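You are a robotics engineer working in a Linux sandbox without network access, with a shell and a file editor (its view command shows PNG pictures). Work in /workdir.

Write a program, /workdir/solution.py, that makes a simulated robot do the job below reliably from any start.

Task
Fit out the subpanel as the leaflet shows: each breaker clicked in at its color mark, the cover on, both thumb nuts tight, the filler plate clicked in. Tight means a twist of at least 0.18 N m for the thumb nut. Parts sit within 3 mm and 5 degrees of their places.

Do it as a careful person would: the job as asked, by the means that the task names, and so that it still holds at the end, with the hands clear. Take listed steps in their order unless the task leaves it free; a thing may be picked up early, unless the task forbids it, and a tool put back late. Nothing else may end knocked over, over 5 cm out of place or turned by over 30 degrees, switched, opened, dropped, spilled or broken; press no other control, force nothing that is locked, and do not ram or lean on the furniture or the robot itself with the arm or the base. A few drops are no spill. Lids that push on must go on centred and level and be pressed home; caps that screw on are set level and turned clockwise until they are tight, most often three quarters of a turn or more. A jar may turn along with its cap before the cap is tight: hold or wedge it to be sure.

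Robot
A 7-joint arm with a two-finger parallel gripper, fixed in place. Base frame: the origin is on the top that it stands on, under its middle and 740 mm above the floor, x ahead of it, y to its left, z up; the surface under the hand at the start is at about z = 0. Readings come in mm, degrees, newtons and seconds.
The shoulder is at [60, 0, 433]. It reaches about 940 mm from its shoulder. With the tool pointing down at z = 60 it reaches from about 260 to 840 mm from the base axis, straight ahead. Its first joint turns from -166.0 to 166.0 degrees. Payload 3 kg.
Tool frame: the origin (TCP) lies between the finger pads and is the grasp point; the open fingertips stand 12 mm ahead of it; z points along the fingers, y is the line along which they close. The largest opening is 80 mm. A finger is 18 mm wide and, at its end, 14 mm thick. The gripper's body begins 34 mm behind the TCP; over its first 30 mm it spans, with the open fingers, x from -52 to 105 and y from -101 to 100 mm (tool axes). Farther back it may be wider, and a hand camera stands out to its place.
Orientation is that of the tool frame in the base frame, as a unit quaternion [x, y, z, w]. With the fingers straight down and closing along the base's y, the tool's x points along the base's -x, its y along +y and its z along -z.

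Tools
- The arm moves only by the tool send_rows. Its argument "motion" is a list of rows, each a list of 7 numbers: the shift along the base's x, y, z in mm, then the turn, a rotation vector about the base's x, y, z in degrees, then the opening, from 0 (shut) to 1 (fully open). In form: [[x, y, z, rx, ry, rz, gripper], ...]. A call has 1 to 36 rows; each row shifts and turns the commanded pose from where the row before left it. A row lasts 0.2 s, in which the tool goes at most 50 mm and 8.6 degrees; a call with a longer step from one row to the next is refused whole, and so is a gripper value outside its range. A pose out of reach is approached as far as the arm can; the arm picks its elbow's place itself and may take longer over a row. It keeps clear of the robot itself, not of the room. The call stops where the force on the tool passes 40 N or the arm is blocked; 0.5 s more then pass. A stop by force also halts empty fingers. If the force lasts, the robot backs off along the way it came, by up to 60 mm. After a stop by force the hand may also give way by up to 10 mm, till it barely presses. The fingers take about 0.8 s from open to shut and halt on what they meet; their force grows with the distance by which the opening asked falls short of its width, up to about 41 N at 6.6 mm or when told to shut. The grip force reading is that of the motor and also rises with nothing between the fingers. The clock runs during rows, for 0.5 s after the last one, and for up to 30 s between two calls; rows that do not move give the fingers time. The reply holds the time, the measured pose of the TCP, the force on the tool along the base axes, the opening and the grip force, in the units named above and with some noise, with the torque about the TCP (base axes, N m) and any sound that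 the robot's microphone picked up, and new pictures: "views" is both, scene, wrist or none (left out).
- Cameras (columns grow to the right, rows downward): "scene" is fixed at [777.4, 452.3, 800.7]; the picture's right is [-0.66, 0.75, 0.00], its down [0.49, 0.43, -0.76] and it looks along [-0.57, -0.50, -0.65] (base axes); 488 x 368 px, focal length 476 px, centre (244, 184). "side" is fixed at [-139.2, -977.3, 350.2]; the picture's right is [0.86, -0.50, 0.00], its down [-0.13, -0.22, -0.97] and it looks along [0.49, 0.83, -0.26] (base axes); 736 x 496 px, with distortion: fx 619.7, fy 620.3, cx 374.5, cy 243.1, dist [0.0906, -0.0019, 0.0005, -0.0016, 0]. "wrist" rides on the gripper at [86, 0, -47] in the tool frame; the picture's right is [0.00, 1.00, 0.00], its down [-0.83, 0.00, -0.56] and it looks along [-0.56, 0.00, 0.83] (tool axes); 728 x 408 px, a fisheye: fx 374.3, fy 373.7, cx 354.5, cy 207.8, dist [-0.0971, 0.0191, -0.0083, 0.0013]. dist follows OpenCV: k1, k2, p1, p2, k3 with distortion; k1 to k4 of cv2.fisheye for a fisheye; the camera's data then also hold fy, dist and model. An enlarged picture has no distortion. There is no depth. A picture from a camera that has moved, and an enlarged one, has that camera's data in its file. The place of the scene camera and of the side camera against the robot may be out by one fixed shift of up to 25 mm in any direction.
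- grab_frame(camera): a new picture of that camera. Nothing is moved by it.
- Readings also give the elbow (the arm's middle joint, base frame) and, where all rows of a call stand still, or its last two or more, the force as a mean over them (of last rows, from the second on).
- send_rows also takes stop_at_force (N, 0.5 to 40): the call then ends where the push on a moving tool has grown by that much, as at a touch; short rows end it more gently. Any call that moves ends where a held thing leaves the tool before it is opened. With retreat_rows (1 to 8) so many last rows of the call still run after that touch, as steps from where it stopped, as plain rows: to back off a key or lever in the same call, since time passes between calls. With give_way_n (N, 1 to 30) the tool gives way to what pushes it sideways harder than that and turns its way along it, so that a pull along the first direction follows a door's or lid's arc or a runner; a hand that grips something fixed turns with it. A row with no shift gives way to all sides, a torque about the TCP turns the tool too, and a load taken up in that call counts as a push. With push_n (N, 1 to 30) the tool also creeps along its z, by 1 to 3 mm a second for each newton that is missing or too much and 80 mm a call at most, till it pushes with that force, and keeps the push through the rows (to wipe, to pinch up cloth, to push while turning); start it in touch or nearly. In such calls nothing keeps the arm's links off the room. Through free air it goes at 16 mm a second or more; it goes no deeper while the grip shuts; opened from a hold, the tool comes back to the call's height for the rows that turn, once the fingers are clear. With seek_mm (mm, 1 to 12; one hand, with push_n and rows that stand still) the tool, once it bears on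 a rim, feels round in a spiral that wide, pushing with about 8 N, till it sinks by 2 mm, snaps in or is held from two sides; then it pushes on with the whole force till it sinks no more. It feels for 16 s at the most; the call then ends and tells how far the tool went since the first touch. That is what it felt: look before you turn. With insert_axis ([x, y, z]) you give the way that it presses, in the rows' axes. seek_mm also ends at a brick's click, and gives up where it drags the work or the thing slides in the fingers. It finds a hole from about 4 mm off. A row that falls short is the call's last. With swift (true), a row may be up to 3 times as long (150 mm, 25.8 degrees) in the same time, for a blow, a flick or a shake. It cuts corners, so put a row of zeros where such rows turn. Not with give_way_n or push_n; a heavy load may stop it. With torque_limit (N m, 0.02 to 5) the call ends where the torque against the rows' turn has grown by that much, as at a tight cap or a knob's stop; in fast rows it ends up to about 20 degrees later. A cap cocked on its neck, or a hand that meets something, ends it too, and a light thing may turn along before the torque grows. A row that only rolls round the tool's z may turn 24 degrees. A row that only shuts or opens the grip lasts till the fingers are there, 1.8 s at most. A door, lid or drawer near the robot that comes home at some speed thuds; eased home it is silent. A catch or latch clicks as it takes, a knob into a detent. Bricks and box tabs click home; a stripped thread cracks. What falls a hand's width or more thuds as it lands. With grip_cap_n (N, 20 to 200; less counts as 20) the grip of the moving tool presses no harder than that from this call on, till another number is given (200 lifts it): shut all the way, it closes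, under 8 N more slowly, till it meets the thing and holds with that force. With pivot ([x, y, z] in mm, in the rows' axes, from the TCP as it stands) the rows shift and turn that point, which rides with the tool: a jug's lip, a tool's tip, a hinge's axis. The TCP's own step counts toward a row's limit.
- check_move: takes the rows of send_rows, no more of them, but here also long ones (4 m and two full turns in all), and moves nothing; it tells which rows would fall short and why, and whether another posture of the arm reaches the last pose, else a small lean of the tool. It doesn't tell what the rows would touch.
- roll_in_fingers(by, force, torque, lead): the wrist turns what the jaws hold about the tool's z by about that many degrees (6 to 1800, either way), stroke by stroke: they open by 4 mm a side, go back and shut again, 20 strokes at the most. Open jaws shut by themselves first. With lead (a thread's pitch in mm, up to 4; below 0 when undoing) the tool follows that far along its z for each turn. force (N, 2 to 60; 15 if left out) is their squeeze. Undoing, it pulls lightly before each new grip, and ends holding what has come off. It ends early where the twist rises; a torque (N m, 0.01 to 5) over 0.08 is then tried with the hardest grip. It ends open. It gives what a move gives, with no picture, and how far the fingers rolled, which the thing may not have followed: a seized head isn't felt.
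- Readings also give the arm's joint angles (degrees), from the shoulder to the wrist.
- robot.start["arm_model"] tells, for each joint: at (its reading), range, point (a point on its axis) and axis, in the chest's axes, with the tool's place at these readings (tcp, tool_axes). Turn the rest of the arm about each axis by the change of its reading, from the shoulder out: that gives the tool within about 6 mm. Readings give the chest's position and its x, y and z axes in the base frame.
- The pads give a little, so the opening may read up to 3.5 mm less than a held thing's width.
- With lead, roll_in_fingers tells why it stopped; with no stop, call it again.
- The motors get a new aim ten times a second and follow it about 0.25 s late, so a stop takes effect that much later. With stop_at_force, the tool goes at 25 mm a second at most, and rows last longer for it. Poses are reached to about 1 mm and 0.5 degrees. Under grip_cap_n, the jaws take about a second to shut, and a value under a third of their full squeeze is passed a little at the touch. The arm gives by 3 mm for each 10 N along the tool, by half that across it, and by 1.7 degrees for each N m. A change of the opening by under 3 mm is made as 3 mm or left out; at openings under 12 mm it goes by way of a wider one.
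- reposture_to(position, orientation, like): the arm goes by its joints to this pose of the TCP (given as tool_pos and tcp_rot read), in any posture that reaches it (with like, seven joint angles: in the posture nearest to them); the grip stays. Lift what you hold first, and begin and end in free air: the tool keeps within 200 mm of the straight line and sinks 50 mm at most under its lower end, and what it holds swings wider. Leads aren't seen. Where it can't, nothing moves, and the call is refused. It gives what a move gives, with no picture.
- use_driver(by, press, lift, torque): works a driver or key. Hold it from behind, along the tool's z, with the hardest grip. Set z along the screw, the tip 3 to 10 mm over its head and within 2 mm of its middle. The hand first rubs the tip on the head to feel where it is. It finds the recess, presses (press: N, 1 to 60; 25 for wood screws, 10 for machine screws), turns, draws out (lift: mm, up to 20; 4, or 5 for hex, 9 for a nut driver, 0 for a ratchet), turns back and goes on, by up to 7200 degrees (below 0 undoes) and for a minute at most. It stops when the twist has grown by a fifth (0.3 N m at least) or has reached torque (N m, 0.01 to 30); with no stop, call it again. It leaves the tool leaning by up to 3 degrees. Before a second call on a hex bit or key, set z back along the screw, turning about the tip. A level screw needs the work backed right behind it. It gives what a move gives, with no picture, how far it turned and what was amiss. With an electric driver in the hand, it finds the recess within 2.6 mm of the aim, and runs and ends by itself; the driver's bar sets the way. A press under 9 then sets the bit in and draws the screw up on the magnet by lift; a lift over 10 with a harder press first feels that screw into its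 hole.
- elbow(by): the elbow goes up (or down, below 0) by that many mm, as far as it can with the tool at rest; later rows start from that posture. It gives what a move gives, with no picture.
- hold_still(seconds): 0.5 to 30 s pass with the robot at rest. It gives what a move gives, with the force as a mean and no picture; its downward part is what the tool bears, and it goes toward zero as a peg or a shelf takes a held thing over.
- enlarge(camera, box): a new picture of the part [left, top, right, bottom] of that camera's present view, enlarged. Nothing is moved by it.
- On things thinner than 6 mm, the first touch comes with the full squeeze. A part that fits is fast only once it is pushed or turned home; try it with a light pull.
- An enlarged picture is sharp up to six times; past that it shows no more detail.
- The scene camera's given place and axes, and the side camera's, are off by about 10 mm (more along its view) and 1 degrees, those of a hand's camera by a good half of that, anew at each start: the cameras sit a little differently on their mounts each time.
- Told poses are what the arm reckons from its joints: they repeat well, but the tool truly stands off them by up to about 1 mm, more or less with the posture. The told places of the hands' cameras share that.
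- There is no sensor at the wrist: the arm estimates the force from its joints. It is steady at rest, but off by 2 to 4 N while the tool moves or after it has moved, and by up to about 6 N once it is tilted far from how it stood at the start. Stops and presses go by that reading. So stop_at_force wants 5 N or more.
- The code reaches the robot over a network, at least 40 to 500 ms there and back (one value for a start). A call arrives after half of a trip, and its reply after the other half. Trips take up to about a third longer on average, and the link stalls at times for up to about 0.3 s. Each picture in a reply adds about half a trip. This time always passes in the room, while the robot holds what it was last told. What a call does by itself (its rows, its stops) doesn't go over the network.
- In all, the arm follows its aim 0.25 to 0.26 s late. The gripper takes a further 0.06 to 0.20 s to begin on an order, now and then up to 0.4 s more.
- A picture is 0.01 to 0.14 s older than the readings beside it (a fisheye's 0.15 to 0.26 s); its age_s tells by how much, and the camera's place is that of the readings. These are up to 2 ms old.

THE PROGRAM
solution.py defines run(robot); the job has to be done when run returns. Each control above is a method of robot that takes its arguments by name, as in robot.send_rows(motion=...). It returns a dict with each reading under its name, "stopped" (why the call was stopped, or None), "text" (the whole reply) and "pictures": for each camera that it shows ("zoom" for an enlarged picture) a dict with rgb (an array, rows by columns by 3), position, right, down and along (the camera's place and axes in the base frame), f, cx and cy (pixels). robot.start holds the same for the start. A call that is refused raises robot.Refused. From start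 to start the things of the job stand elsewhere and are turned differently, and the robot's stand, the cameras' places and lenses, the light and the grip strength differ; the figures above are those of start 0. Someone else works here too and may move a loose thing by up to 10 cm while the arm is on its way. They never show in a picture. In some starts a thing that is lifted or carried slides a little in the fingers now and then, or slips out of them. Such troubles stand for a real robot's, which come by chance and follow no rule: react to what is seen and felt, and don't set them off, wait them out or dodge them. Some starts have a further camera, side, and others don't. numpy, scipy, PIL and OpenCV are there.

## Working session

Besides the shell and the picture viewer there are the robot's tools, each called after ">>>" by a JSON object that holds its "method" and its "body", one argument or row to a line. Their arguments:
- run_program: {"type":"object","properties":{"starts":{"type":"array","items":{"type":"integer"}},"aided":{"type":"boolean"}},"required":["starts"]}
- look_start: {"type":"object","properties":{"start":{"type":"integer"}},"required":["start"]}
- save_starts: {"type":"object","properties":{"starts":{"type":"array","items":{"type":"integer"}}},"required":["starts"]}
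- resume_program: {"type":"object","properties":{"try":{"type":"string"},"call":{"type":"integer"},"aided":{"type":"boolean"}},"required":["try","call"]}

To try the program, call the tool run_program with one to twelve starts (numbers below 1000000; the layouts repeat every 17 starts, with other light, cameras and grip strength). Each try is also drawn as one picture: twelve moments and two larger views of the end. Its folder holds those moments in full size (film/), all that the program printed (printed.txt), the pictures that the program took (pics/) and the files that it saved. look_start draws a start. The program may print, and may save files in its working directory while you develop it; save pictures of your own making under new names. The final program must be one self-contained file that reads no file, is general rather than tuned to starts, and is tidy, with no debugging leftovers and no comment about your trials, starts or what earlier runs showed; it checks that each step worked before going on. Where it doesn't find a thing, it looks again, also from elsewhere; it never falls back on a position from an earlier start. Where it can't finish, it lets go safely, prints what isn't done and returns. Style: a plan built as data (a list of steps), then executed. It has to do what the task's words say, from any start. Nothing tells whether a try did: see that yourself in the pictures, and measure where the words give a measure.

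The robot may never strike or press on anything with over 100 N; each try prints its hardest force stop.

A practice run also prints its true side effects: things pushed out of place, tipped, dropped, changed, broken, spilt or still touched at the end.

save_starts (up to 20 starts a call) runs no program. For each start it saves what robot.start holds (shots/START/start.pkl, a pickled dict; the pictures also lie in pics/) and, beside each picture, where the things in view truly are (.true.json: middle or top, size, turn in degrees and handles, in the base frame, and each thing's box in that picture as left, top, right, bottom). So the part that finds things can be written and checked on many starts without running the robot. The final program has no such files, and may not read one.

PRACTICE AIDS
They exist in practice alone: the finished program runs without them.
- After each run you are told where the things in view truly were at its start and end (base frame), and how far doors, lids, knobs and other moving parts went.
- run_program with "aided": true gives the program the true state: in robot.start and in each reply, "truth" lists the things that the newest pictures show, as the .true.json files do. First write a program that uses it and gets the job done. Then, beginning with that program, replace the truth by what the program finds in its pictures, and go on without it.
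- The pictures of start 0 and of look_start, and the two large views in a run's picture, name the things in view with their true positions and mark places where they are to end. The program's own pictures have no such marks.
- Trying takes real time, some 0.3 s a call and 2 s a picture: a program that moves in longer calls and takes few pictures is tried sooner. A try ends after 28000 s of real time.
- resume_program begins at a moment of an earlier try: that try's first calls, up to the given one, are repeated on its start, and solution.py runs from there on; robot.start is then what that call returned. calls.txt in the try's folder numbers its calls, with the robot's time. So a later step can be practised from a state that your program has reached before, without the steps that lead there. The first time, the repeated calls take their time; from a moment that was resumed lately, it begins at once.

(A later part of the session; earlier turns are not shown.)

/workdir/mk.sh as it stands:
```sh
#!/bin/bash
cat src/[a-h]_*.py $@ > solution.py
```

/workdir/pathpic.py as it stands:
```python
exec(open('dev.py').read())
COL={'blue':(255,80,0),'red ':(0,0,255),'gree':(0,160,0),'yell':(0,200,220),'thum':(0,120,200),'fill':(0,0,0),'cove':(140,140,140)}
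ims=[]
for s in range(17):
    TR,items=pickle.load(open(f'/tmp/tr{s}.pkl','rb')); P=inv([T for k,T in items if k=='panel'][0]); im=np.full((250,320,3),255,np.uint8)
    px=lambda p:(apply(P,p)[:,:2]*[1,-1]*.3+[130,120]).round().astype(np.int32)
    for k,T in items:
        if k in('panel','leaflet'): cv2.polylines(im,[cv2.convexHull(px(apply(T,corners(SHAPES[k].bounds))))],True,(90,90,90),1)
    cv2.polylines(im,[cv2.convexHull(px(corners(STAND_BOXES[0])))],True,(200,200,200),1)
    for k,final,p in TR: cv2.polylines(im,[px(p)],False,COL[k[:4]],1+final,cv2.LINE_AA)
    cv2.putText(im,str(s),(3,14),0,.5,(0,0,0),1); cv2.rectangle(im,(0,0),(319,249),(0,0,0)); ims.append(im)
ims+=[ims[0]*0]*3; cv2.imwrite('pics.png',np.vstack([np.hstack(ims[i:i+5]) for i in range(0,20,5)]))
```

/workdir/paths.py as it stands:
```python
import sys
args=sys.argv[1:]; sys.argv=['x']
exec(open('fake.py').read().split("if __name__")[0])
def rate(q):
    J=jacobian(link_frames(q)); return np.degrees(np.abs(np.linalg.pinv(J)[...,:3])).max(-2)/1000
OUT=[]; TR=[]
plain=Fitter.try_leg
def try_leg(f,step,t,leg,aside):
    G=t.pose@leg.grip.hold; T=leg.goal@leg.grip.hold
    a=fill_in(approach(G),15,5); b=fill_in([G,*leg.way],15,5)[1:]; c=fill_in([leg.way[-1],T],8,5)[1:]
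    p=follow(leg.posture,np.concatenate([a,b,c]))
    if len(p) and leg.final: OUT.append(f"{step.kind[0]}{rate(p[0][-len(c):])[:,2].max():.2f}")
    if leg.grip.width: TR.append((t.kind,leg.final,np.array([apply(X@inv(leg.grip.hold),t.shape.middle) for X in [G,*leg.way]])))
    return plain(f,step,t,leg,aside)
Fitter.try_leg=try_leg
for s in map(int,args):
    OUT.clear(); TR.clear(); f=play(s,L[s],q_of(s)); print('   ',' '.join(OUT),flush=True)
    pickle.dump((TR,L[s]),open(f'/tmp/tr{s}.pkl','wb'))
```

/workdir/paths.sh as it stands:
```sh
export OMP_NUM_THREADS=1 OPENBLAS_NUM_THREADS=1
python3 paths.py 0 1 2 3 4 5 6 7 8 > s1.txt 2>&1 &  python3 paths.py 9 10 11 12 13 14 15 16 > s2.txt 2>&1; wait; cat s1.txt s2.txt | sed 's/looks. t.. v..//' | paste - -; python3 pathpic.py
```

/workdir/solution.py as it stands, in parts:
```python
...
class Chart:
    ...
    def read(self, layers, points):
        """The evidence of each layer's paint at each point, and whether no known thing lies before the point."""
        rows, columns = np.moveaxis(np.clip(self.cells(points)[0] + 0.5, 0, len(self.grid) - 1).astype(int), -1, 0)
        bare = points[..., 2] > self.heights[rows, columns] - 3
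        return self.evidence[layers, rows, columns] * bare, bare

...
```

```bash
cd /workdir && cat src/g_look.py
```

```text
# --------------------------------------------------------------------------
# Looking the bench over
# --------------------------------------------------------------------------

PARTS = {"blue breaker": 2, "red breaker": 2, "green breaker": 1, "yellow breaker": 1, "thumb nut": 2, "filler plate": 1}
# The small parts are easily taken for a stain: they have to show more of their colours or of their edges.
PROOF = {"filler plate": (0.72, 0.25), "thumb nut": (0.3, 0.28)}
# Places for the camera: reach from the shoulder, height and outward pitch.
OVERLOOKS = ((360, 560, 0), (500, 600, 0), (560, 560, 15))


def bearing_of(point):
    return math.degrees(math.atan2(point[1] - SHOULDER[1], point[0] - SHOULDER[0]))


def blobs(chart):
    """Points where something small stands out from the bench, the clearest first."""
    layer = dict(zip(PAINTS, np.maximum(chart.evidence, 0)))
    bare = (chart.seen & (np.abs(chart.tones[..., 1:]).max(-1) < 0.14)).astype(np.float32)
    solid = np.max([layer[paint] for paint in ("black", "white", *COLOURS)], axis=0)
    found = []
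    for strength, size in ((solid, 13), (np.maximum(layer["brass"], layer["yellow"]), 6)):
        score = chart.blurred(strength, size) - chart.blurred(strength, 4 * size)
        score *= np.minimum(1, 2.2 * chart.blurred(bare, 3.5 * size) / (chart.blurred(np.float32(chart.seen), 3.5 * size) + 0.01))
        width = int(4 * size / chart.cell) | 1
        peaks = (score == cv2.dilate(score, np.ones((width, width)))) & (score > 0.13) & chart.seen
        found += zip(score[peaks], chart.grid[peaks])
    return [point for _, point in sorted(found, key=lambda entry: -entry[0])]


def shows_colour(thing, charts):
    """Whether a breaker's handle and mark, where they are in sight, show in its own colour."""
    shape, votes, count = thing.shape, Counter(), 0
    coloured = np.isin(shape.paints, COLOURS)
    if not coloured.any():
        return True
    for chart in charts:
        spots = apply(thing.pose, shape.spots[coloured & (shown(shape, apply(inv(thing.pose), chart.view.eye)) > 0)])
        for paint in COLOURS:
            signs, bare = chart.read(PAINTS.index(paint), spots)
            votes[paint] += (signs > 0.3).sum()
        count += bare.sum()
    own = votes.pop(shape.paints[coloured][0])
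    return own > max(0.15 * count, *votes.values())


def identify(view, point):
    """The part that stands near the point, if any."""
    chart, found = Chart(view, point, 110, 1.5), []
    for kind in PARTS:
        shape = SHAPES[kind]
        poses = [flat(*point[:2], yaw) @ rest for rest in shape.rests for yaw in ([0] if shape.round else range(0, 360, 15))]
        evidence, share, support, T = locate(shape, chart, poses, 18 if shape.round else 40)
        least_share, least_support = PROOF.get(kind, (0.3, 0.2))
        if share > least_share and support > least_support and share * support > 0.1:
            found.append((evidence * support, Thing(kind, T)))
    found.sort(key=lambda entry: -entry[0])
    return next((thing for score, thing in found if score > 0.65 * found[0][0] and shows_colour(thing, [chart])), None)


def align(mount, panel, sightings):
    """The camera's mount and the panel's pose that agree best with sightings (view, model points, pixels)."""
    def solution(x):
        return twist(x[:6]), flat(*panel[:2, 3], yaw_of(panel)) @ flat(*x[6:])

    def misfit(x):
        camera, T = solution(x)
        misses = [(view.pixels(apply(inv(view.told @ camera) @ T, points)) - pixels).ravel() * 6 / math.sqrt(len(points))
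                  for view, points, pixels in sightings]
        return np.concatenate([*misses, x / [6, 6, 6, 0.6, 0.6, 0.6, 30, 30, 5]])

    return solution(least_squares(misfit, np.r_[mount[:3, 3], rotvec(mount[:3, :3]), np.zeros(3)], loss="soft_l1").x)


class Lookout:
    """Keeps the notes of the bench true to what the wrist camera sees."""

    def __init__(self, hand, bench):
        self.hand, self.bench = hand, bench

    @property
    def panel(self):
        return self.bench.all("panel")[0]

    def at_panel(self, point, margin):
        return (np.abs(apply(inv(self.panel.pose), point)[:2]) < self.panel.shape.bounds[1, :2] + margin).all()

    def look(self, points=None, without=None):
        return self.hand.look(self.bench.screens(without), points)

    def stand_at(self, ways):
        """Brings the tool to the start of the way that the arm can follow best, and gives that way."""
        room, options = self.bench.room(), []
        for way in ways:
            poses = fill_in(way)
            if hand_clearance(poses, PALM + fingers(0), room).min() > 20:
                options += [(awkwardness(path).max() + np.abs(path[0] - self.hand.joints).max() / 25, path, way)
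                            for path in follow(postures(way[0], 8.0), poses) if joint_slack(path).min() > 2]
        options = (option for option in sorted(options, key=lambda option: option[0])
                   if arm_clearance(option[1], PALM, room).min() > 22)
        return next((way for _, path, way in islice(options, 3) if self.hand.swing(path[0], room)), None)

    def overlooks(self, near, stride):
        """Pictures from above, stride degrees apart round the arm; those of the place near the point first."""
        self.hand.jaws(0)
        first = np.clip(bearing_of(near), -85, 85)
        bearings = [bearing for bearing in first + stride * np.arange(-10, 11) if abs(bearing) < 105]
        cameras = [flat(*SHOULDER[:2], bearing) @ shift(reach, 0, height) @ turn("y", -pitch) @ TOOL_DOWN @ turn("z", 90)
                   for (reach, height, pitch), bearing in product(OVERLOOKS, bearings)]
        for camera in sorted(cameras, key=lambda T: np.linalg.norm((apply(T, [0, -30, 580]) - near)[:2])):
            if self.stand_at([[camera @ inv(CAMERA_ON_TOOL)]]):
                yield self.look()

    def side_views(self, point, half):
        """Enlarged pictures from three sides of what lies within half of the point."""
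        self.hand.jaws(FULL_GAP)
        for side in (180, 60, -60):
            cameras = [flat(*point[:2], bearing_of(point) + side + aside, point[2]) @ turn("y", 20)
                       @ shift(z=190 + half) @ TOOL_DOWN @ turn("z", roll)
                       for aside, roll in product((0, 30, -30), range(0, 360, 45))]
            if self.stand_at([[camera @ inv(CAMERA_ON_TOOL)] for camera in cameras]):
                yield self.look(point + corners(box(-half, half, -half, half, 0, 0)) * 0.8)

    def find_large(self, kind, near, poses=None):
        """Finds the panel, the leaflet or the cover: near one of the poses, or else anywhere."""
        shape = SHAPES[kind]
        for view in self.overlooks(near, 38):
            chart = Chart(view, view.eye, 720, 4.0)
            anywhere = [flat(*view.eye[:2], yaw) for yaw in range(0, 360, 12)]
            _, share, support, T = locate(shape, chart, poses or anywhere, 170 if poses else 400, lift=5)
            if share > 0.4 and support > 0.25 and share * support > 0.15:
                thing = Thing(kind, T)
                self.bench.add(thing)
                return thing, view
        raise Trouble(f"the {kind} is nowhere to be seen")

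    def missing(self, kinds):
        return [kind for kind in kinds if len(self.bench.all(kind)) < PARTS.get(kind, 1)]

    def strangers(self, view, near, radius, blanks):
        """Notes the parts near a point that the view shows and the notes do not; yields after each spot looked at."""
        for point in blobs(Chart(view, view.eye, 620, 3.5, floor=12)):
            if (np.linalg.norm((point - SHOULDER)[:2]) < 930 and np.linalg.norm((point - near)[:2]) < radius
                    and np.linalg.norm((point - view.eye)[:2]) < 520 and self.bench.solids().point_gap(point) > 14
                    and sum(np.linalg.norm(point - blank) < 30 for blank in blanks) < 2):
                thing = identify(self.look(point + corners(box(-70, 70, -70, 70, 0, 0))), point)
                if not (thing and self.note(thing)):
                    blanks.append(point)
                yield point

    def find_parts(self, kinds, near, most_views=None):
        """Looks over the bench until none of the parts of these kinds is missing."""
        blanks = []
        for count, view in enumerate(islice(self.overlooks(near, 20), most_views)):
            if any(not self.missing(kinds) for _ in self.strangers(view, near, 340 + 25 * count, blanks)):
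                return

    def glance(self, point):
        """Looks for a part that has been moved to about the point."""
        for view in islice(self.overlooks(point, 20), 1):
            list(self.strangers(view, point, 130, []))

    def note(self, found):
        """Notes a part as newly found or, with all of its kind known, as moved; tells whether it is news."""
        if self.bench.solids().point_gap(found.middle) < 5:
            return False
        if not self.missing([found.kind]):
            others = [thing for thing in self.bench.all(found.kind)
                      if not thing.fitted and np.linalg.norm(thing.middle - found.middle) < 150]
            if not others:
                return False
            self.bench.things.remove(min(others, key=lambda thing: np.linalg.norm(thing.middle - found.middle)))
        self.bench.add(found)
        return True

    def rummage(self, kind, near):
        """Looks round a point, and again from closer by, for a thing that may lie any way up."""
        shape, point = SHAPES[kind], np.r_[near[:2], 50]
        size = np.ptp(shape.bounds, axis=0).max()
        for half, least_share in ((150 + 0.4 * size, 0.05), (50 + 0.5 * size, 0.11)):
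            charts = [Chart(view, point, half + 40, half / 90, point[2], self.bench.things)
                      for view in self.side_views(point, half)]
            if len(charts) < 2:
                return
            _, share, support, T = Rummage(shape, charts).locate(point * [1, 1, 0] + box(-half, half, -half, half, 0, 150))
            if share < least_share or support < 0.2:
                return
            point = apply(T, shape.middle)
        rest = shape.settled(T)
        resting = abs(apply(rest, shape.middle)[2] - point[2]) < 4.5 and apart(rest, T)[1] < (2 if size > 100 else 7)
        thing = Thing(kind, rest if resting else T, astray=not resting)
        if share > 0.25 or shows_colour(thing, charts):
            self.bench.add(thing)

    def find_flat(self, kind, near, most_views=None):
        if kind in PARTS:
            self.find_parts([kind], near, most_views)
        else:
            with suppress(Trouble):
                self.find_large(kind, near)

    def seek(self, kind, near, suspect=False):
        """Looks for a thing that has gone from near the point; suspect says that it may well not lie flat."""
        searches = [lambda: self.find_flat(kind, near, 3), lambda: self.rummage(kind, near)]
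        if suspect or kind not in PARTS or self.at_panel(near, 80):
            searches.reverse()
        for search in (*searches, lambda: self.rummage(kind, self.panel.middle), lambda: self.find_flat(kind, near)):
            if self.missing([kind]):
                search()

    def calibrate(self, views):
        """Learns how the camera sits on the hand, from these and further pictures of the panel."""
        hand, panel = self.hand, self.panel
        points = edge_points(panel.shape, 12)[0]

        def sighting(view, doubt):
            view.camera = view.told @ hand.mount
            view.screens = [screen for screen in view.screens if screen[1] is not panel.shape.boxes]
            T = panel.pose
            if doubt > 6:
                T = locate(panel.shape, Chart(view, panel.middle, 400, 3.0), [T], doubt, lift=6)[3]
            T, _ = refine(panel.shape, [view], T, [4, 4, 4, 1, 1, 1], (4, 2.5, 1.5, 1) if doubt > 2 else (1.5, 1))
            shown = points[view.shows(view.project(apply(T, points))) & ~view.hides(apply(T, points))]
            return view, shown, view.project(apply(T, shown))

        sightings = [sighting(view, 25) for view in views]
        outward = unit(panel.pose[:2, 3] - SHOULDER[:2])
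        spot = panel.pose[:2, 3] + outward * max(0, 345 - np.linalg.norm(panel.pose[:2, 3] - SHOULDER[:2]))
        across = np.array([-outward[1], outward[0]])
        for height, doubt, rolls in ((400, 20, (-90, 90)), (205, 4, (135, 45, -45, -135))):
            way = self.stand_at([flat(*spot + across * side * roll / 135, bearing_of(spot) + start + roll, height) @ TOOL_DOWN
                                 for roll in np.linspace(rolls[0], rolls[-1], 7)]
                                for side, start in product((80, -80), (0, 45, -45, 90, -90, 180)))
            if way is None:
                raise Trouble("the camera cannot be brought over the panel")
            stride = 6 // (len(rolls) - 1)
            for k in range(0, 7, stride):
                hand.go(*way[max(0, k - stride + 1):k + 1], rest=2)
                views.append(self.look())
                sightings.append(sighting(views[-1], doubt))
                hand.mount, panel.pose = align(hand.mount, panel.pose, sightings)
        hand.mount, panel.pose = align(hand.mount, panel.pose, [sighting(view, 1) for view in views])

    def survey(self):
        hand = self.hand
        hand.go(shift(z=max(0, UNSEEN_TOP + 60 - hand.aim[2, 3])) @ hand.aim)
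        panel, view = self.find_large("panel", hand.aim[:3, 3] + [400, 0, 0])
        behind = [panel.pose @ flat(0, 265, yaw) @ SHAPES["leaflet"].rests[0] for yaw in (-4, 4)]
        leaflet, leaflet_view = self.find_large("leaflet", behind[0][:3, 3], behind)
        self.calibrate([view, leaflet_view])
        leaflet.pose = locate(leaflet.shape, Chart(leaflet_view, leaflet.middle, 600, 4.0), [leaflet.pose], 30, lift=2)[3]
        self.find_large("cover", apply(panel.pose, [-250, 0, 0]))
        self.find_parts(PARTS, apply(panel.pose, [350, -40, 0]))
        self.bench.mark_ground()

    def confirm(self, thing):
        """Measures a thing anew from close by; tells whether it is still about where it was."""
        shape = thing.shape
        size = np.ptp(shape.bounds, axis=0).max()
        view = self.look(apply(thing.pose, corners(shape.bounds + [[-14], [14]])), without=thing)
        chart = Chart(view, thing.middle, size + 70, size / 110 + 0.5)
        found = locate(shape, chart, [thing.pose], 10)
        if "breaker" in thing.kind:
            end_for_end = locate(shape, chart, [shape.settled(found[3] @ turn("z", 180))], 10)
            found = end_for_end if end_for_end[0] * end_for_end[2] > 1.08 * found[0] * found[2] else found
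        _, share, support, T = found
        if support < 0.22 or share < 0.2:
            return False
        thing.pose = T
        return True

    def hold_of(self, thing, hold):
        """How the fingers hold a thing that may have slid between them."""
        tool = self.hand.pose
        T = tool @ inv(hold)
        view = self.hand.look([], apply(T, corners(thing.shape.bounds + [[-8], [8]])))
        T, support = refine(thing.shape, [view], T, [2, 0.4, 2, 0.7, 4, 0.7], (3, 1.6, 0.9, 0.6), tool[:3, :3])
        return inv(T) @ tool, support
```

```bash
cd /workdir && cat src/h_job.py
```

```text
# --------------------------------------------------------------------------
# The job
# --------------------------------------------------------------------------

@dataclass(eq=False)
class Fitting:
    """A step that fits one part; places are in the panel's frame. Steps of one stage may change places."""
    stage: int
    words: str
    kind: str
    places: list
    fasten: Callable

    def run(self, fitter):
        return fitter.fit(self)


@dataclass(eq=False)
class Pressing:
    """A step that sees to it that so many catches hold, as a part can jog its neighbour out of its catch.

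    The fingertips press on each breaker either side of spot, which is in the breaker's frame."""
    stage: int
    words: str
    catches: int
    spot: tuple
    opening: float

    def run(self, fitter):
        return fitter.press_breakers(self)


# Small level shifts with which a part is offered again, in the panel's frame.
WIGGLES = ((0, 0), (0, 0), (1.1, 0), (-1.1, 0), (0, 1.1), (0, -1.1))
NUT_START, NUT_TRAVEL = STUD_TOP - 3, 6.0
# The twist at which a nut counts as tight, well over what the job asks; and the last joint's stroke in turning it.
TIGHT = 0.28
STROKE = (-160.0, 70.0)


class Fitter:
    def __init__(self, robot):
        self.hand, self.bench = Hand(robot), Bench()
        self.lookout = Lookout(self.hand, self.bench)
        self.held = None  # the thing in the fingers
        self.hold = None  # the tool in its frame
        self.trail = []  # the way it has come
        self.last_seen = {}  # for each kind, where to look first for a thing that has gone
        self.retakes = 0  # how often in this step a thing was put back for its doubtful hold
        self.rounds = Counter()  # how often each step has been begun
        self.doubts = []

    # Taking a thing and putting it down

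    def reach_for(self, thing, leg):
        """Brings the hand down to the leg's grip."""
        hand, G = self.hand, thing.pose @ leg.grip.hold
        near = G @ shift(z=-28)
        hand.go(perch_over(G))
        hand.creep(near)
        hand.settle()
        hand.creep(G if leg.grip.width else shift(z=4) @ G)

    def slide(self, thing, leg):
        hand = self.hand
        self.reach_for(thing, leg)
        if hand.move(shift(z=-12) @ hand.aim, step=2, stop_at_force=6):
            raise Trouble("the fingertips found nothing to press on")
        hand.go(shift(z=-1.6) @ hand.aim, rest=1)
        step = leg.goal[:3, 3] - thing.pose[:3, 3]
        thing.pose = leg.goal
        hand.go(pose(step) @ hand.aim, step=5, stop_at_force=18)

    def take(self, thing, leg):
        hand = self.hand
        self.reach_for(thing, leg)
        hand.jaws(0)
        if not -4.5 < hand.gap - leg.grip.width < 2 or hand.gap < 1.5:
            hand.jaws(leg.grip.opening)
            raise Trouble("the fingers did not close on it")
        self.held, self.hold, self.trail = thing, leg.grip.hold, [hand.aim]

    def carry(self, way):
        hand = self.hand
        hand.go(way[0] if self.held.astray else shift(z=12) @ hand.aim, step=20, stop_at_force=16)
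        self.trail += way
        hand.go(*way, step=30, rest=2)

    def forget(self, thing, near):
        self.bench.things.remove(thing)
        self.last_seen[thing.kind] = near * [1, 1, 0]

    def check_gap(self):
        if self.hand.gap < 1.5:
            thing, self.held = self.held, None
            self.forget(thing, self.hand.pose[:3, 3])
            raise Trouble("it slipped out of the fingers")

    def check_hold(self, exact=True):
        """Follows a small slide in the fingers; after a larger one, a part that has to sit exactly is taken anew."""
        self.check_gap()
        hold, support = self.lookout.hold_of(self.held, self.hold)
        slid, turned = apart(inv(hold), inv(self.hold))
        if exact and not self.held.astray and self.retakes < 2 and (support < 0.3 or slid > 7 or turned > 5):
            self.retakes += 1
            raise Trouble("it has slid in the fingers")
        if support > 0.2 and (slid > 2 or turned > 2.5):
            self.hold = hold

    def lower(self, T, force=7.0, past=4.0):
        """Brings the tool straight down to T until it touches; gives the height over T at which it did."""
        hand = self.hand
        if hand.aim[2, 3] - T[2, 3] < 7 or hand.move(shift(z=6) @ T, step=20, stop_at_force=force):
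            hand.move(shift(z=-past) @ T, step=2, stop_at_force=force)
        self.check_gap()
        return hand.pose[2, 3] - T[2, 3]

    def let_go(self, at):
        self.held.pose, self.held = at, None
        self.hand.jaws(min(max(self.hand.gap + 14, 24), FULL_GAP))

    def set_down(self, goal):
        T = goal @ self.hold
        self.hand.go(pose([*T[:2, 3], self.hand.aim[2, 3]], T[:3, :3]))
        if self.lower(T, past=12 if self.held.astray else 4) > (25 if self.held.astray else 7):
            raise Trouble("it met something before it was down on the bench")
        rest = self.held.shape.settled(goal)
        self.held.astray = apart(rest, goal)[1] > 7
        self.let_go(goal if self.held.astray else rest)

    def back_off(self):
        hand = self.hand
        hand.settle()
        if hand.aim[2, 3] < UNSEEN_TOP:
            first = shift(z=12) @ hand.aim if hand.gap < 1.5 else hand.aim @ shift(z=-28)
            hand.move(first, perch_over(hand.aim), step=25)

    def put_back(self):
        """Takes the held thing back the way it came."""
        hand, way = self.hand, self.trail[1:]
        self.check_gap()
        if way:
            way = way[min(range(len(way)), key=lambda k: apart(way[k], hand.pose)[0])::-1]
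            hand.move(shift(z=max(0, way[0][2, 3] - hand.aim[2, 3])) @ hand.aim, step=15)
            hand.move(*way, step=25)
        with suppress(Knock):
            self.lower(self.trail[0], past=10)
        self.let_go(self.held.pose)

    def recover(self):
        """Frees the hand and draws it back."""
        if self.held:
            with suppress(Trouble):
                self.put_back()
        self.held = None
        self.back_off()

    # Fitting

    def over(self, place, height, wiggle=(0, 0)):
        """Brings the held thing exactly over its place, and gives the tool's pose there."""
        T = place @ shift(*wiggle) @ self.hold
        self.hand.move(shift(z=height) @ T, step=20, stop_at_force=8)
        self.hand.settle()
        self.hand.move(shift(z=height) @ T, stop_at_force=8)
        return T

    def feel_in(self, T, force, slack):
        """Presses the held thing down towards T, feeling round wherever it bears; tells whether it got there."""
        hand = self.hand
        height = hand.pose[2, 3] - T[2, 3]
        for _ in range(3):
            hand.move(rest=3, push_n=force, seek_mm=4)
            before, height = height, hand.pose[2, 3] - T[2, 3]
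            self.check_gap()
            if height < slack or before - height < 2:
                break
        return height < slack

    def press(self, done):
        """Presses down on what lies just under the fingertips, harder each time, till done() holds."""
        deep = shift(z=-22) @ self.hand.aim
        for force, step in ((22, 2), (30, 3), (38, 5)):
            self.hand.move(deep, step=step, stop_at_force=force)
            self.hand.settle()
            if done():
                return

    def press_home(self, T):
        """Lets go of a thing that sits in its place and presses on its shoulders; takes it again if it has not clicked."""
        hand, released = self.hand, self.hand.aim
        hand.jaws(max(hand.gap + 5.5, 13))
        if not hand.clicked:
            hand.move(shift(z=max(0, released[2, 3] - T[2, 3])) @ T)
        self.press(lambda: hand.clicked)
        if hand.clicked:
            return True
        hand.move(released, rest=1)
        hand.jaws(0)
        return False

    def click_in(self, place, clear):
        hand = self.hand
        for wiggle in WIGGLES:
            T = self.over(place, clear, wiggle)
            hand.sounds = ""
            if clear > 20:
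                hand.move(shift(z=15) @ T, step=20, stop_at_force=8)
            if self.feel_in(T, 14, 5) and self.press_home(T):
                return
            hand.go(shift(z=clear) @ T, step=10, rest=2)
            self.check_hold()
        raise Trouble("it does not click in")

    def fit_breaker(self, place, aside):
        if np.any(aside):
            self.hand.creep(pose(unit(aside) * 8 + 20 * UP) @ place @ self.hold)
        self.click_in(pose(unit(aside)) @ place, 16 if np.any(aside) else 80)

    def press_breakers(self, step):
        hand = self.hand
        tips = [thing.pose @ shift(*step.spot) for thing in self.bench.things if thing.fitted and "breaker" in thing.kind]
        tips.sort(key=lambda T: T[:3, 3] @ T[:3, 0])
        ways = [[shift(z=50 + FINGERTIP) @ T @ turn("z", yaw) @ TOOL_DOWN for T in tips] for yaw in (0, 180)]

        def all_hold():
            return hand.catches >= step.catches

        for _ in range(2):
            if all_hold():
                return True
            hand.jaws(step.opening)
            with suppress(Trouble):
                for above in self.lookout.stand_at(ways) or []:
                    hand.go(above)
                    hand.creep(shift(z=-45) @ above)
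                    self.press(all_hold)
                    hand.go(above)
            self.back_off()
        if not all_hold():
            self.doubts.append(f"{step.words}: one was heard to pop out, and not to click in again")
        return True

    def fit_filler(self, place, aside):
        self.click_in(place, 14)

    def put_over_studs(self, place, clear, slack):
        hand = self.hand
        for wiggle in WIGGLES:
            T = self.over(place, clear, wiggle)
            if self.lower(T) < slack or self.feel_in(T, 9, slack):
                return
            hand.go(shift(z=clear) @ hand.aim, step=10, rest=2)
            self.check_hold()
        raise Trouble("it does not go over the stud")

    def fit_cover(self, place, aside):
        self.put_over_studs(place, 16, 2.5)

    def fit_nut(self, place, aside):
        """Runs the nut down in brisk strokes; it is tight once it has withstood that twist and three slow ones."""
        hand, withstood = self.hand, 0
        self.put_over_studs(place, 7, 1.6)
        lowest = hand.aim[2, 3] - NUT_TRAVEL
        for _ in range(30):
            first = hand.joints[6]
            stroke, spin = (45, 3) if withstood else (max(STROKE[1] - first, 1), 20)
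            withstood = 0 if hand.roll(stroke, spin, torque_limit=TIGHT) else withstood + 1
            if withstood == 4:
                hand.roll(30, 3)  # finger tight: as far as the pads can take it
                return
            hand.jaws(36)
            hand.move(shift(z=max((first - hand.joints[6]) / 360, lowest - hand.aim[2, 3])) @ hand.aim)
            hand.roll(STROKE[0] - hand.joints[6], 20)
            hand.jaws(0)
            self.check_gap()
        if hand.move(shift(z=7) @ hand.aim, step=2, stop_at_force=6):
            raise Trouble("its thread does not take")
        self.doubts.append("tightening a thumb nut, which is on its thread but never withstood the twist")

    # A step from start to end

    def aside_of(self, step, place):
        """How far from its place a breaker comes down, to keep off those that are in."""
        offsets = [apply(inv(place), thing.middle)[0] for thing in self.bench.things if thing.fitted]
        return -14 * sum(np.sign(x) for x in offsets if abs(x) < 45) * place[:3, 0] * ("breaker" in step.kind)

    def choose(self, step, banned):
        """The next leg for the step, with a thing that is astray if that can be taken."""
        places = [self.lookout.panel.pose @ place for place in step.places]
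        aside = self.aside_of(step, places[0])
        fallen = Solids(*[(thing.pose, thing.shape.boxes) for thing in self.bench.things
                          if thing.astray and thing.kind != step.kind])
        if Solids((np.eye(4), SHAPES[step.kind].boxes)).gap(places[0][None], fallen)[0] < 0:
            return None
        planners = [Planner(self.bench, thing, places, aside, banned)
                    for thing in self.bench.all(step.kind) if not thing.fitted]
        for astray, stage in product((True, False), range(5 if self.rounds[step] > 1 else 4)):
            options = [(planner.thing, planner.leg(stage)) for planner in planners if planner.thing.astray == astray]
            if any(leg for _, leg in options):
                return *min((option for option in options if option[1]), key=lambda option: option[1].cost), aside
        return None

    def run_leg(self, step, thing, leg, aside):
        if not leg.grip.width:
            self.slide(thing, leg)
        else:
            self.take(thing, leg)
            self.carry(leg.way)
            self.check_hold(exact=leg.final)
            if leg.final:
                step.fasten(self, leg.goal, aside)
                thing.fitted, thing.astray = True, False
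                if self.held:
                    self.let_go(leg.goal)
            else:
                self.set_down(leg.goal)
        self.back_off()

    def try_leg(self, step, thing, leg, aside):
        """Runs the leg if a close look finds the thing as it was planned for; tells whether the arm could get there."""
        hand, planned = self.hand, thing.pose
        hand.jaws(leg.grip.opening)
        if not hand.swing(leg.posture, self.bench.room()):
            return False
        if not (thing.astray or self.lookout.confirm(thing)):
            self.forget(thing, thing.middle)
            raise Trouble("it is not where it was")
        if (np.array(apart(planned, thing.pose)) <= (5, 5)).all():
            if not hand.can_pass([*approach(thing.pose @ leg.grip.hold), *leg.way, leg.goal @ leg.grip.hold]):
                return False
            self.run_leg(step, thing, leg, aside)
        return True

    def look_for(self, kind, suspect):
        """Seeks what is missing of a kind, and anew what is astray or has given trouble time and again."""
        doubtful = [thing for thing in self.bench.all(kind) if thing.astray or thing is suspect]
        for thing in doubtful:
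            self.forget(thing, thing.middle)
        self.lookout.seek(kind, self.last_seen.get(kind, self.hand.pose[:3, 3] * [1, 1, 0]), bool(doubtful))

    def fit(self, step):
        """Tells whether the step got done."""
        banned, troubles, self.retakes = [], 0, 0
        thing, leg, spot, search = None, None, None, True
        for _ in range(30):
            try:
                if spot is not None and thing in self.bench.things and not self.lookout.at_panel(spot, 0):
                    self.lookout.glance(spot)
                if search:
                    self.look_for(step.kind, thing if troubles % 3 == 2 else None)
                spot, choice = None, self.choose(step, banned)
                if choice is None:
                    return False
                thing, leg, aside = choice
                before = thing.pose
                if not self.try_leg(step, thing, leg, aside):
                    banned.append(leg.posture)
                if thing.fitted:
                    return True
                search = thing.astray and thing.pose is not before
            except Trouble as trouble:
                print(f"{step.words}: {trouble}")
                spot, search, troubles = self.hand.pose[:3, 3] * [1, 1, 0], True, troubles + 1
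                self.recover()
                if isinstance(trouble, Knock) and leg:
                    banned.append(leg.posture)
                    troubles += 3
                if troubles >= 12:
                    break
        return bool(thing and thing.fitted)


def build_plan():
    plan, slot = [], 0
    for colour, poles in MARKS:
        plan.append(Fitting(0, f"the {colour} breaker at slot {slot + 1}", f"{colour} breaker",
                            [shift(slot_x(slot, poles), SLOT_Y, SEAT)], Fitter.fit_breaker))
        slot += poles
    plan.append(Pressing(1, "pressing the breakers home", len(MARKS), (0, 0, SHOULDER_TOP), 52.0))
    plan.append(Fitting(2, "the cover", "cover", [shift(z=RIM)], Fitter.fit_cover))
    plan += [Fitting(3, f"the {side} thumb nut", "thumb nut", [shift(*stud, NUT_START)], Fitter.fit_nut)
             for side, stud in zip(("left", "right"), STUDS)]
    plan.append(Fitting(4, "the filler plate", "filler plate",
                        [flat(slot_x(slot), SLOT_Y, yaw, FILLER_SEAT) for yaw in (0, 180)], Fitter.fit_filler))
    plan.append(Pressing(5, "the last check of the breakers", len(MARKS) + 1, (0, -8, NOSE_TOP), 22.0))
    return plan


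def execute(fitter, plan):
    """Takes the steps off the plan as they get done; one that fails is tried again after the rest of its stage."""
    while plan:
        stage = [step for step in plan if step.stage == plan[0].stage]
        step = min(stage, key=fitter.rounds.__getitem__)
        if fitter.rounds[step] == 3:
            return
        fitter.rounds[step] += 1
        if step.run(fitter):
            plan.remove(step)


def run(robot):
    fitter, plan = Fitter(robot), build_plan()
    try:
        fitter.lookout.survey()
        execute(fitter, plan)
    except Trouble as trouble:
        print(f"Giving up: {trouble}")
    with suppress(Trouble):
        fitter.recover()
    undone = [step.words for step in plan] + fitter.doubts
    print("Not done: " + "; ".join(undone) if undone else "The subpanel is fitted out.")
```

```bash
cd /workdir && cat wrap.py && cat lg.sh && cat lint.py && ./mk.sh && python3 lint.py
```

```text
# ======== development wrapper ========
import sys,pickle,os,json,time,traceback
np.set_printoptions(suppress=True,precision=2,linewidth=190)
_BORING=('clock','tool_pos','tcp_rot','force','mean force','moment','finger_gap','grasp_force','joint angles','elbow','chest position','chest axes',"joints allow a turn about the tool's z of",'stops so far')
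class _Spy:
    def __init__(s,robot,n=0): s._r=robot; s.start=robot.start; s.Refused=robot.Refused; s.n=n; s.clock=0; s.truth=None; s.pics=0
    def __getattr__(s,name):
        f=getattr(s._r,name)
        def g(**kw):
            s.n+=1
            try: r=f(**kw)
            except s.Refused as e: print(f'   #{s.n} {name} REFUSED {e}'); raise
            s.clock=r.get('clock',s.clock)
            if r.get('truth'): s.truth=r['truth']
            extra=[l[:230] for l in r['text'].split('\n') if l.split(':')[0] not in _BORING and l.strip()]
            if name in('grab_frame','enlarge'): s.pics+=1; print(f'   #{s.n} {name} pic{s.pics}',file=_CALLS)
            else:
                o={k:v for k,v in kw.items() if k not in('motion','position','orientation','like')}
                d=np.sum(kw['motion'],0)[:6].round(1) if 'motion' in kw else ''
                print(f'   #{s.n} {s.clock:.1f} {name} {len(kw.get("motion",""))} {d} {o} -> {r.get("tool_pos")} F{r.get("force")} gap {r.get("finger_gap")} {extra}',file=_CALLS)
                if any(('stopped' in l and 'as much as was asked' not in l) or 'reach' in l or 'heard' in l or ('short' in l and 'none' not in l) for l in extra) or name=='roll_in_fingers' or 'seek_mm' in kw: print(f'      #{s.n} {name}',extra)
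            return r
        return g
def _wrap(cls,name,after=None,before=None):
    f=getattr(cls,name) if isinstance(cls,type) else cls[name]
    def g(*a,**k):
        c=before(*a,**k) if before else None
        r=f(*a,**k)
        if after: after(r,c,*a,**k)
        return r
    if isinstance(cls,type): setattr(cls,name,g)
    else: cls[name]=g
def _six(T): return np.r_[T[:3,3],rotvec(T[:3,:3])]
def _say(*a): print(f'[{_SPY.n} t{_SPY.clock:.0f} p{_SPY.pics}]',*a)
def _truth(th):
    c=[np.array(t['centre']) for t in (_SPY.truth or []) if 'yaw' in t]
    if not c: return ''
    d=min((th.middle-x for x in c),key=np.linalg.norm); return f'err {d.round(1)}'
_wrap(globals(),'align',lambda r,c,m,p,s:_say('align',len(s),_six(r[0]),'panel',r[1][:3,3],round(yaw_of(r[1]),2),'res',[round(float(np.sqrt(((v.pixels(apply(inv(v.told@r[0])@r[1],P))-u)**2).mean())),2) for v,P,u in s]))
_wrap(globals(),'identify',lambda r,c,v,p:_say('identify',p[:2].round(),(r.kind,r.middle.round(),r.pose[2,:3].round(),_truth(r)) if r else None))
_LAST=[None]
_wrap(globals(),'locate',lambda r,c,*a,**k:_LAST.__setitem__(0,r))
_wrap(Lookout,'find_large',lambda r,c,*a:_say('found',r[0].kind,r[0].middle,round(yaw_of(r[0].pose),1),np.round(_LAST[0][1:3],2),_truth(r[0])))
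_wrap(Lookout,'confirm',lambda r,c,l,t:_say('confirm',r,t.kind,np.round(_LAST[0][1:3],2),'moved',np.round(apart(c,t.pose),1),t.middle,_truth(t)),lambda l,t:t.pose)
_wrap(Lookout,'hold_of',lambda r,c,l,t,h:_say('hold',round(r[1],2),'tool-frame shift',(apply(inv(r[0]),t.middle*0+h[:3,3])).round(2),'turn',rotvec((inv(r[0])@h)[:3,:3]).round(1)))
_wrap(Rummage,'locate',lambda r,c,s,reg:_say('rummage',reg.mean(0)[:2].round(),round(np.ptp(reg[:,0])/2),len(s.charts),np.round(r[:3],2),apply(r[3],s.shape.middle).round(1),r[3][2,:3].round(2),_truth(type('t',(),dict(middle=apply(r[3],s.shape.middle))))))
_wrap(Lookout,'seek',lambda r,c,l,k,*a:_say('seek',k,c,'->',l.missing([k]),[(t.middle.round(),t.astray) for t in l.bench.all(k) if not t.fitted]) if c else None,lambda l,k,*a:l.missing([k]))
_wrap(Lookout,'glance',before=lambda l,p:_say('glance',p.round()))
_wrap(Fitter,'lower',lambda r,c,f,T,**k:_say('lower',round(r,2),'off',(f.hand.pose[:2,3]-T[:2,3]).round(2),f.hand.force))
_wrap(Fitter,'take',lambda r,c,f,t,l:_say('took gap',f.hand.gap,'off',_six(inv(t.pose@l.grip.hold)@f.hand.pose)))
_wrap(Fitter,'feel_in',lambda r,c,f,T,*a:_say('feel',r,'off',apply(inv(f.lookout.panel.pose),[f.hand.pose[:3,3]])[0]-apply(inv(f.lookout.panel.pose),[T[:3,3]])[0]))
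_REC=[0]
def _rec(f):
    _say('RECOVER'); _REC[0]+=1
    if _REC[0]>_OPT.get('recovers',9): raise RuntimeError('too many recoveries')
_wrap(Fitter,'recover',before=_rec)
_wrap(Hand,'roll',lambda r,c,h,d,s,**k:_say('roll',round(d),s,r,round(h.joints[6]-c),round(h.pose[2,3],1)) if k and not r else None,lambda h,*a,**k:h.joints[6])
def _save(f):
    pickle.dump(dict(things=[(t.kind,t.pose,t.fitted,t.astray) for t in f.bench.things],firm=f.bench.feet,ground=f.bench.ground,catches=f.hand.catches,mount=f.hand.mount,plan=[s.words for s in _PLAN],n=_SPY.n,opening=f.hand.opening),open(f'state_{_SPY.n}.pkl','wb'))
def _chosen(r,t0,f,step,b):
    if r: th,leg,_=r; _say('LEG',step.words,'final' if leg.final else 'slide' if not leg.grip.width else 'stage',f'cost {leg.cost:.0f} tilt {tilt_of(th.pose@leg.grip.hold):.0f} w {leg.grip.width:.0f}',th.middle.round(),'->',leg.goal[:3,3].round(),leg.posture.round(),f'{time.process_time()-t0:.1f}s')
    else: _say('NO LEG',step.words)
_wrap(Fitter,'choose',_chosen,lambda f,*a:(_save(f),time.process_time())[1])
_wrap(Fitter,'press_breakers',lambda r,c,f,s:_say('STEP',s.words,'catches',c,'->',f.hand.catches),lambda f,s:f.hand.catches)
_wrap(Fitter,'fit',lambda r,c,f,s:_say('STEP',s.words,r,f'real {time.time()-_T0:.0f}'))
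_plain_run=run
def run(robot):
    global _SPY,_CALLS,_PLAN,_T0,_OPT
    sys.stdout=open('log.txt','w',buffering=1); _CALLS=open('moves.txt','w',buffering=1); _T0=time.time()
    _OPT=opt=json.load(open('/workdir/opt.json')); st=pickle.load(open(opt['state'],'rb')) if opt.get('state') else None
    _SPY=_Spy(robot,st['n'] if st else 0)
    f=Fitter(_SPY); _PLAN=build_plan()
    try:
        if opt.get('exp'):
            exec(open(opt['exp']).read(),dict(globals(),f=f,hand=f.hand,st=st,robot=_SPY)); return
        if st:
            f.bench.things=[Thing(*t) for t in st['things']]; f.bench.feet=st['firm']; f.bench.ground=st.get('ground',cv2.convexHull(st['firm'])); f.hand.catches=st.get('catches',opt.get('catches',0)); f.hand.mount=st['mount']; f.hand.opening=st['opening']; f.lookout.look()
            _PLAN[:]=[s for s in _PLAN if s.words in st['plan']]
        else: f.lookout.survey(); _save(f)
        if 'only' in opt: _PLAN[:]=[s for k,s in enumerate(_PLAN) if k in opt['only']]
        execute(f,_PLAN)
    except Trouble as t: print('Giving up',t)
    except Exception: print(traceback.format_exc())
    print('LEFT',[s.words for s in _PLAN],f.doubts)
#!/bin/bash
# compact log view
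grep -v -e 'check_move' -e 'took gap' -e ' align ' -e 'identify.*None' -e '] hold ' -e 'confirm True' runs/$1/log.txt | sed 's/; the commanded pose.*//; s/ (the readings are from after the stop)//; s/the tool went since the first touch/went/; s/stopped in row [0-9]*: //; s/the force on the tool //; s/array//g; s/it sank and bears again, or is held from two sides/sank/; s/send_rows //' | cut -c1-${2:-150}
import ast,re,sys
s=open('solution.py').read(); t=ast.parse(s)
names=set()
for n in ast.walk(t):
    if isinstance(n,(ast.FunctionDef,ast.ClassDef)): names.add(n.name)
    if isinstance(n,ast.Name) and isinstance(n.ctx,ast.Store): names.add(n.id)
    if isinstance(n,ast.Attribute) and isinstance(n.ctx,ast.Store): names.add(n.attr)
    if isinstance(n,ast.alias): names.add(n.asname or n.name)
loads={n.id for n in ast.walk(t) if isinstance(n,ast.Name) and isinstance(n.ctx,ast.Load)}|{n.attr for n in ast.walk(t) if isinstance(n,ast.Attribute) and isinstance(n.ctx,ast.Load)}
print('unused',sorted(names-loads))
for f in ast.walk(t):
    if isinstance(f,ast.FunctionDef):
        used={n.id for n in ast.walk(f) if isinstance(n,ast.Name) and isinstance(n.ctx,ast.Load)}
        un=[a.arg for a in f.args.args if a.arg not in used and a.arg!='self']+[n.id for n in ast.walk(f) if isinstance(n,ast.Name) and isinstance(n.ctx,ast.Store) and n.id not in used and n.id!='_']
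        if un: print(f.name,un)
print(len(s.splitlines()),'lines; longest',max(map(len,s.splitlines())),'; over 120:',sum(len(l)>120 for l in s.splitlines()), 'open(' in s)
unused ['_', '__add__', '__init__']
fit_filler ['aside']
fit_cover ['aside']
fit_nut ['aside']
2149 lines; longest 134 ; over 120: 30 False
```

```bash
cd /workdir && time bash paths.sh
```

```text
0  b:F r:HUF g:UF r:UF b:UF y:F c:F t:F t:F f:F t866 cpu31 	    b0.50 r0.50 g0.52 r0.48 b0.34 y0.95 c0.23 t0.30 t0.30 f0.49
1  b:HUF r:UF g:F r:F b:HUF y:UF c:F t:F t:F f:F t861 cpu104 	    b0.46 r0.46 g0.70 r0.33 b0.30 y0.28 c0.16 t0.27 t0.20 f0.32
2  b:UF r:F g:DFAIL r:HUF b:DUF y:UF g:DHUF c:F t:F t:UF f:DF t896 cpu24 	    b0.29 r0.26 r0.28 b0.20 y0.19 g0.24 c0.13 t0.33 t0.15 f0.17
3  b:UF r:UF g:HUF r:F b:HUF y:UF c:F t:F t:F f:F t876 cpu33 	    b0.48 r0.41 g0.31 r0.27 b0.23 y0.28 c0.36 t0.28 t0.28 f0.27
4  b:UF r:UF g:UF r:HUF b:DHUF y:UF c:F t:F t:F f:UF t949 cpu36 	    b0.20 r0.17 g0.34 r0.44 b0.43 y0.42 c0.28 t0.13 t0.34 f0.34
5  b:HUF r:F g:DDHUF r:F b:DHUF y:UF c:F t:UF t:UF f:UF t917 cpu30 	    b0.24 r0.23 g0.23 r0.20 b0.19 y0.18 c0.18 t0.20 t0.15 f0.17
6  b:HUF r:F g:HUF r:F b:HUF y:F c:F t:F t:F f:UF t816 cpu44 	    b0.28 r0.37 g0.34 r0.25 b0.23 y0.22 c0.14 t0.27 t0.16 f0.20
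7  b:UF r:F g:HUF r:UF b:HUF y:HUF c:F t:F t:F f:F t885 cpu28 	    b0.43 r0.61 g0.32 r0.22 b0.23 y0.27 c0.22 t0.26 t0.26 f0.26
8  b:UF r:UF g:UF r:UF b:UF y:UF c:F t:F t:F f:F t825 cpu27 	    b0.37 r0.32 g0.25 r0.25 b0.30 y0.28 c0.28 t0.25 t0.28 f0.27
9  b:UF r:F g:F r:UF b:HUF y:UF c:F t:F t:UF f:F t805 cpu22 	    b0.31 r0.27 g0.24 r0.22 b0.21 y0.20 c0.13 t0.23 t0.15 f0.19
10  b:F r:HUF g:F r:HUF b:UF y:F c:F t:F t:F f:F t856 cpu54 	    b0.63 r0.97 g0.52 r0.46 b0.49 y0.26 c0.18 t0.28 t0.33 f0.32
11  b:UF r:F g:UF r:UF b:UF y:UF c:F t:F t:UF f:F t772 cpu19 	    b0.25 r0.24 g0.30 r0.20 b0.19 y0.18 c0.19 t0.27 t0.15 f0.17
12  b:F r:UF g:UF r:UF b:HUF y:UF c:F t:F t:F f:F t861 cpu31 	    b0.57 r0.24 g0.33 r0.35 b0.40 y0.24 c0.28 t0.23 t0.33 f0.39
13  b:UF r:UF g:HUF r:HUF b:HUF y:UF c:F t:UF t:UF f:UF t925 cpu31 	    b0.34 r0.29 g0.22 r0.21 b0.19 y0.18 c0.19 t0.20 t0.15 f0.17
14  b:UF r:UF g:FAIL r:HUF b:UF y:HUF g:DHUF c:F t:F t:UF f:F t912 cpu35 	    b0.30 r0.27 r0.31 b0.28 y0.27 g0.25 c0.21 t0.46 t0.20 f0.18
15  b:UF r:F g:HUF r:F b:UF y:UF c:UF t:F t:UF f:UF t854 cpu27 	    b0.30 r0.27 g0.28 r0.22 b0.21 y0.20 c0.21 t0.30 t0.16 f0.19
16  b:HUF r:F g:HUF r:UF b:UF y:UF c:F t:F t:UF f:F t872 cpu32 	    b0.34 r0.47 g0.24 r0.27 b0.25 y0.23 c0.14 t0.26 t0.17 f0.22
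real	5m59.624s
user	9m53.722s
sys	0m2.276s
```

```bash
cd /workdir && echo '{"recovers":18}' > opt.json && ./mk.sh wrap.py && cp -r src src_033 && python3 -c "import ast;ast.parse(open('solution.py').read())"
```

```text
(no output)
```

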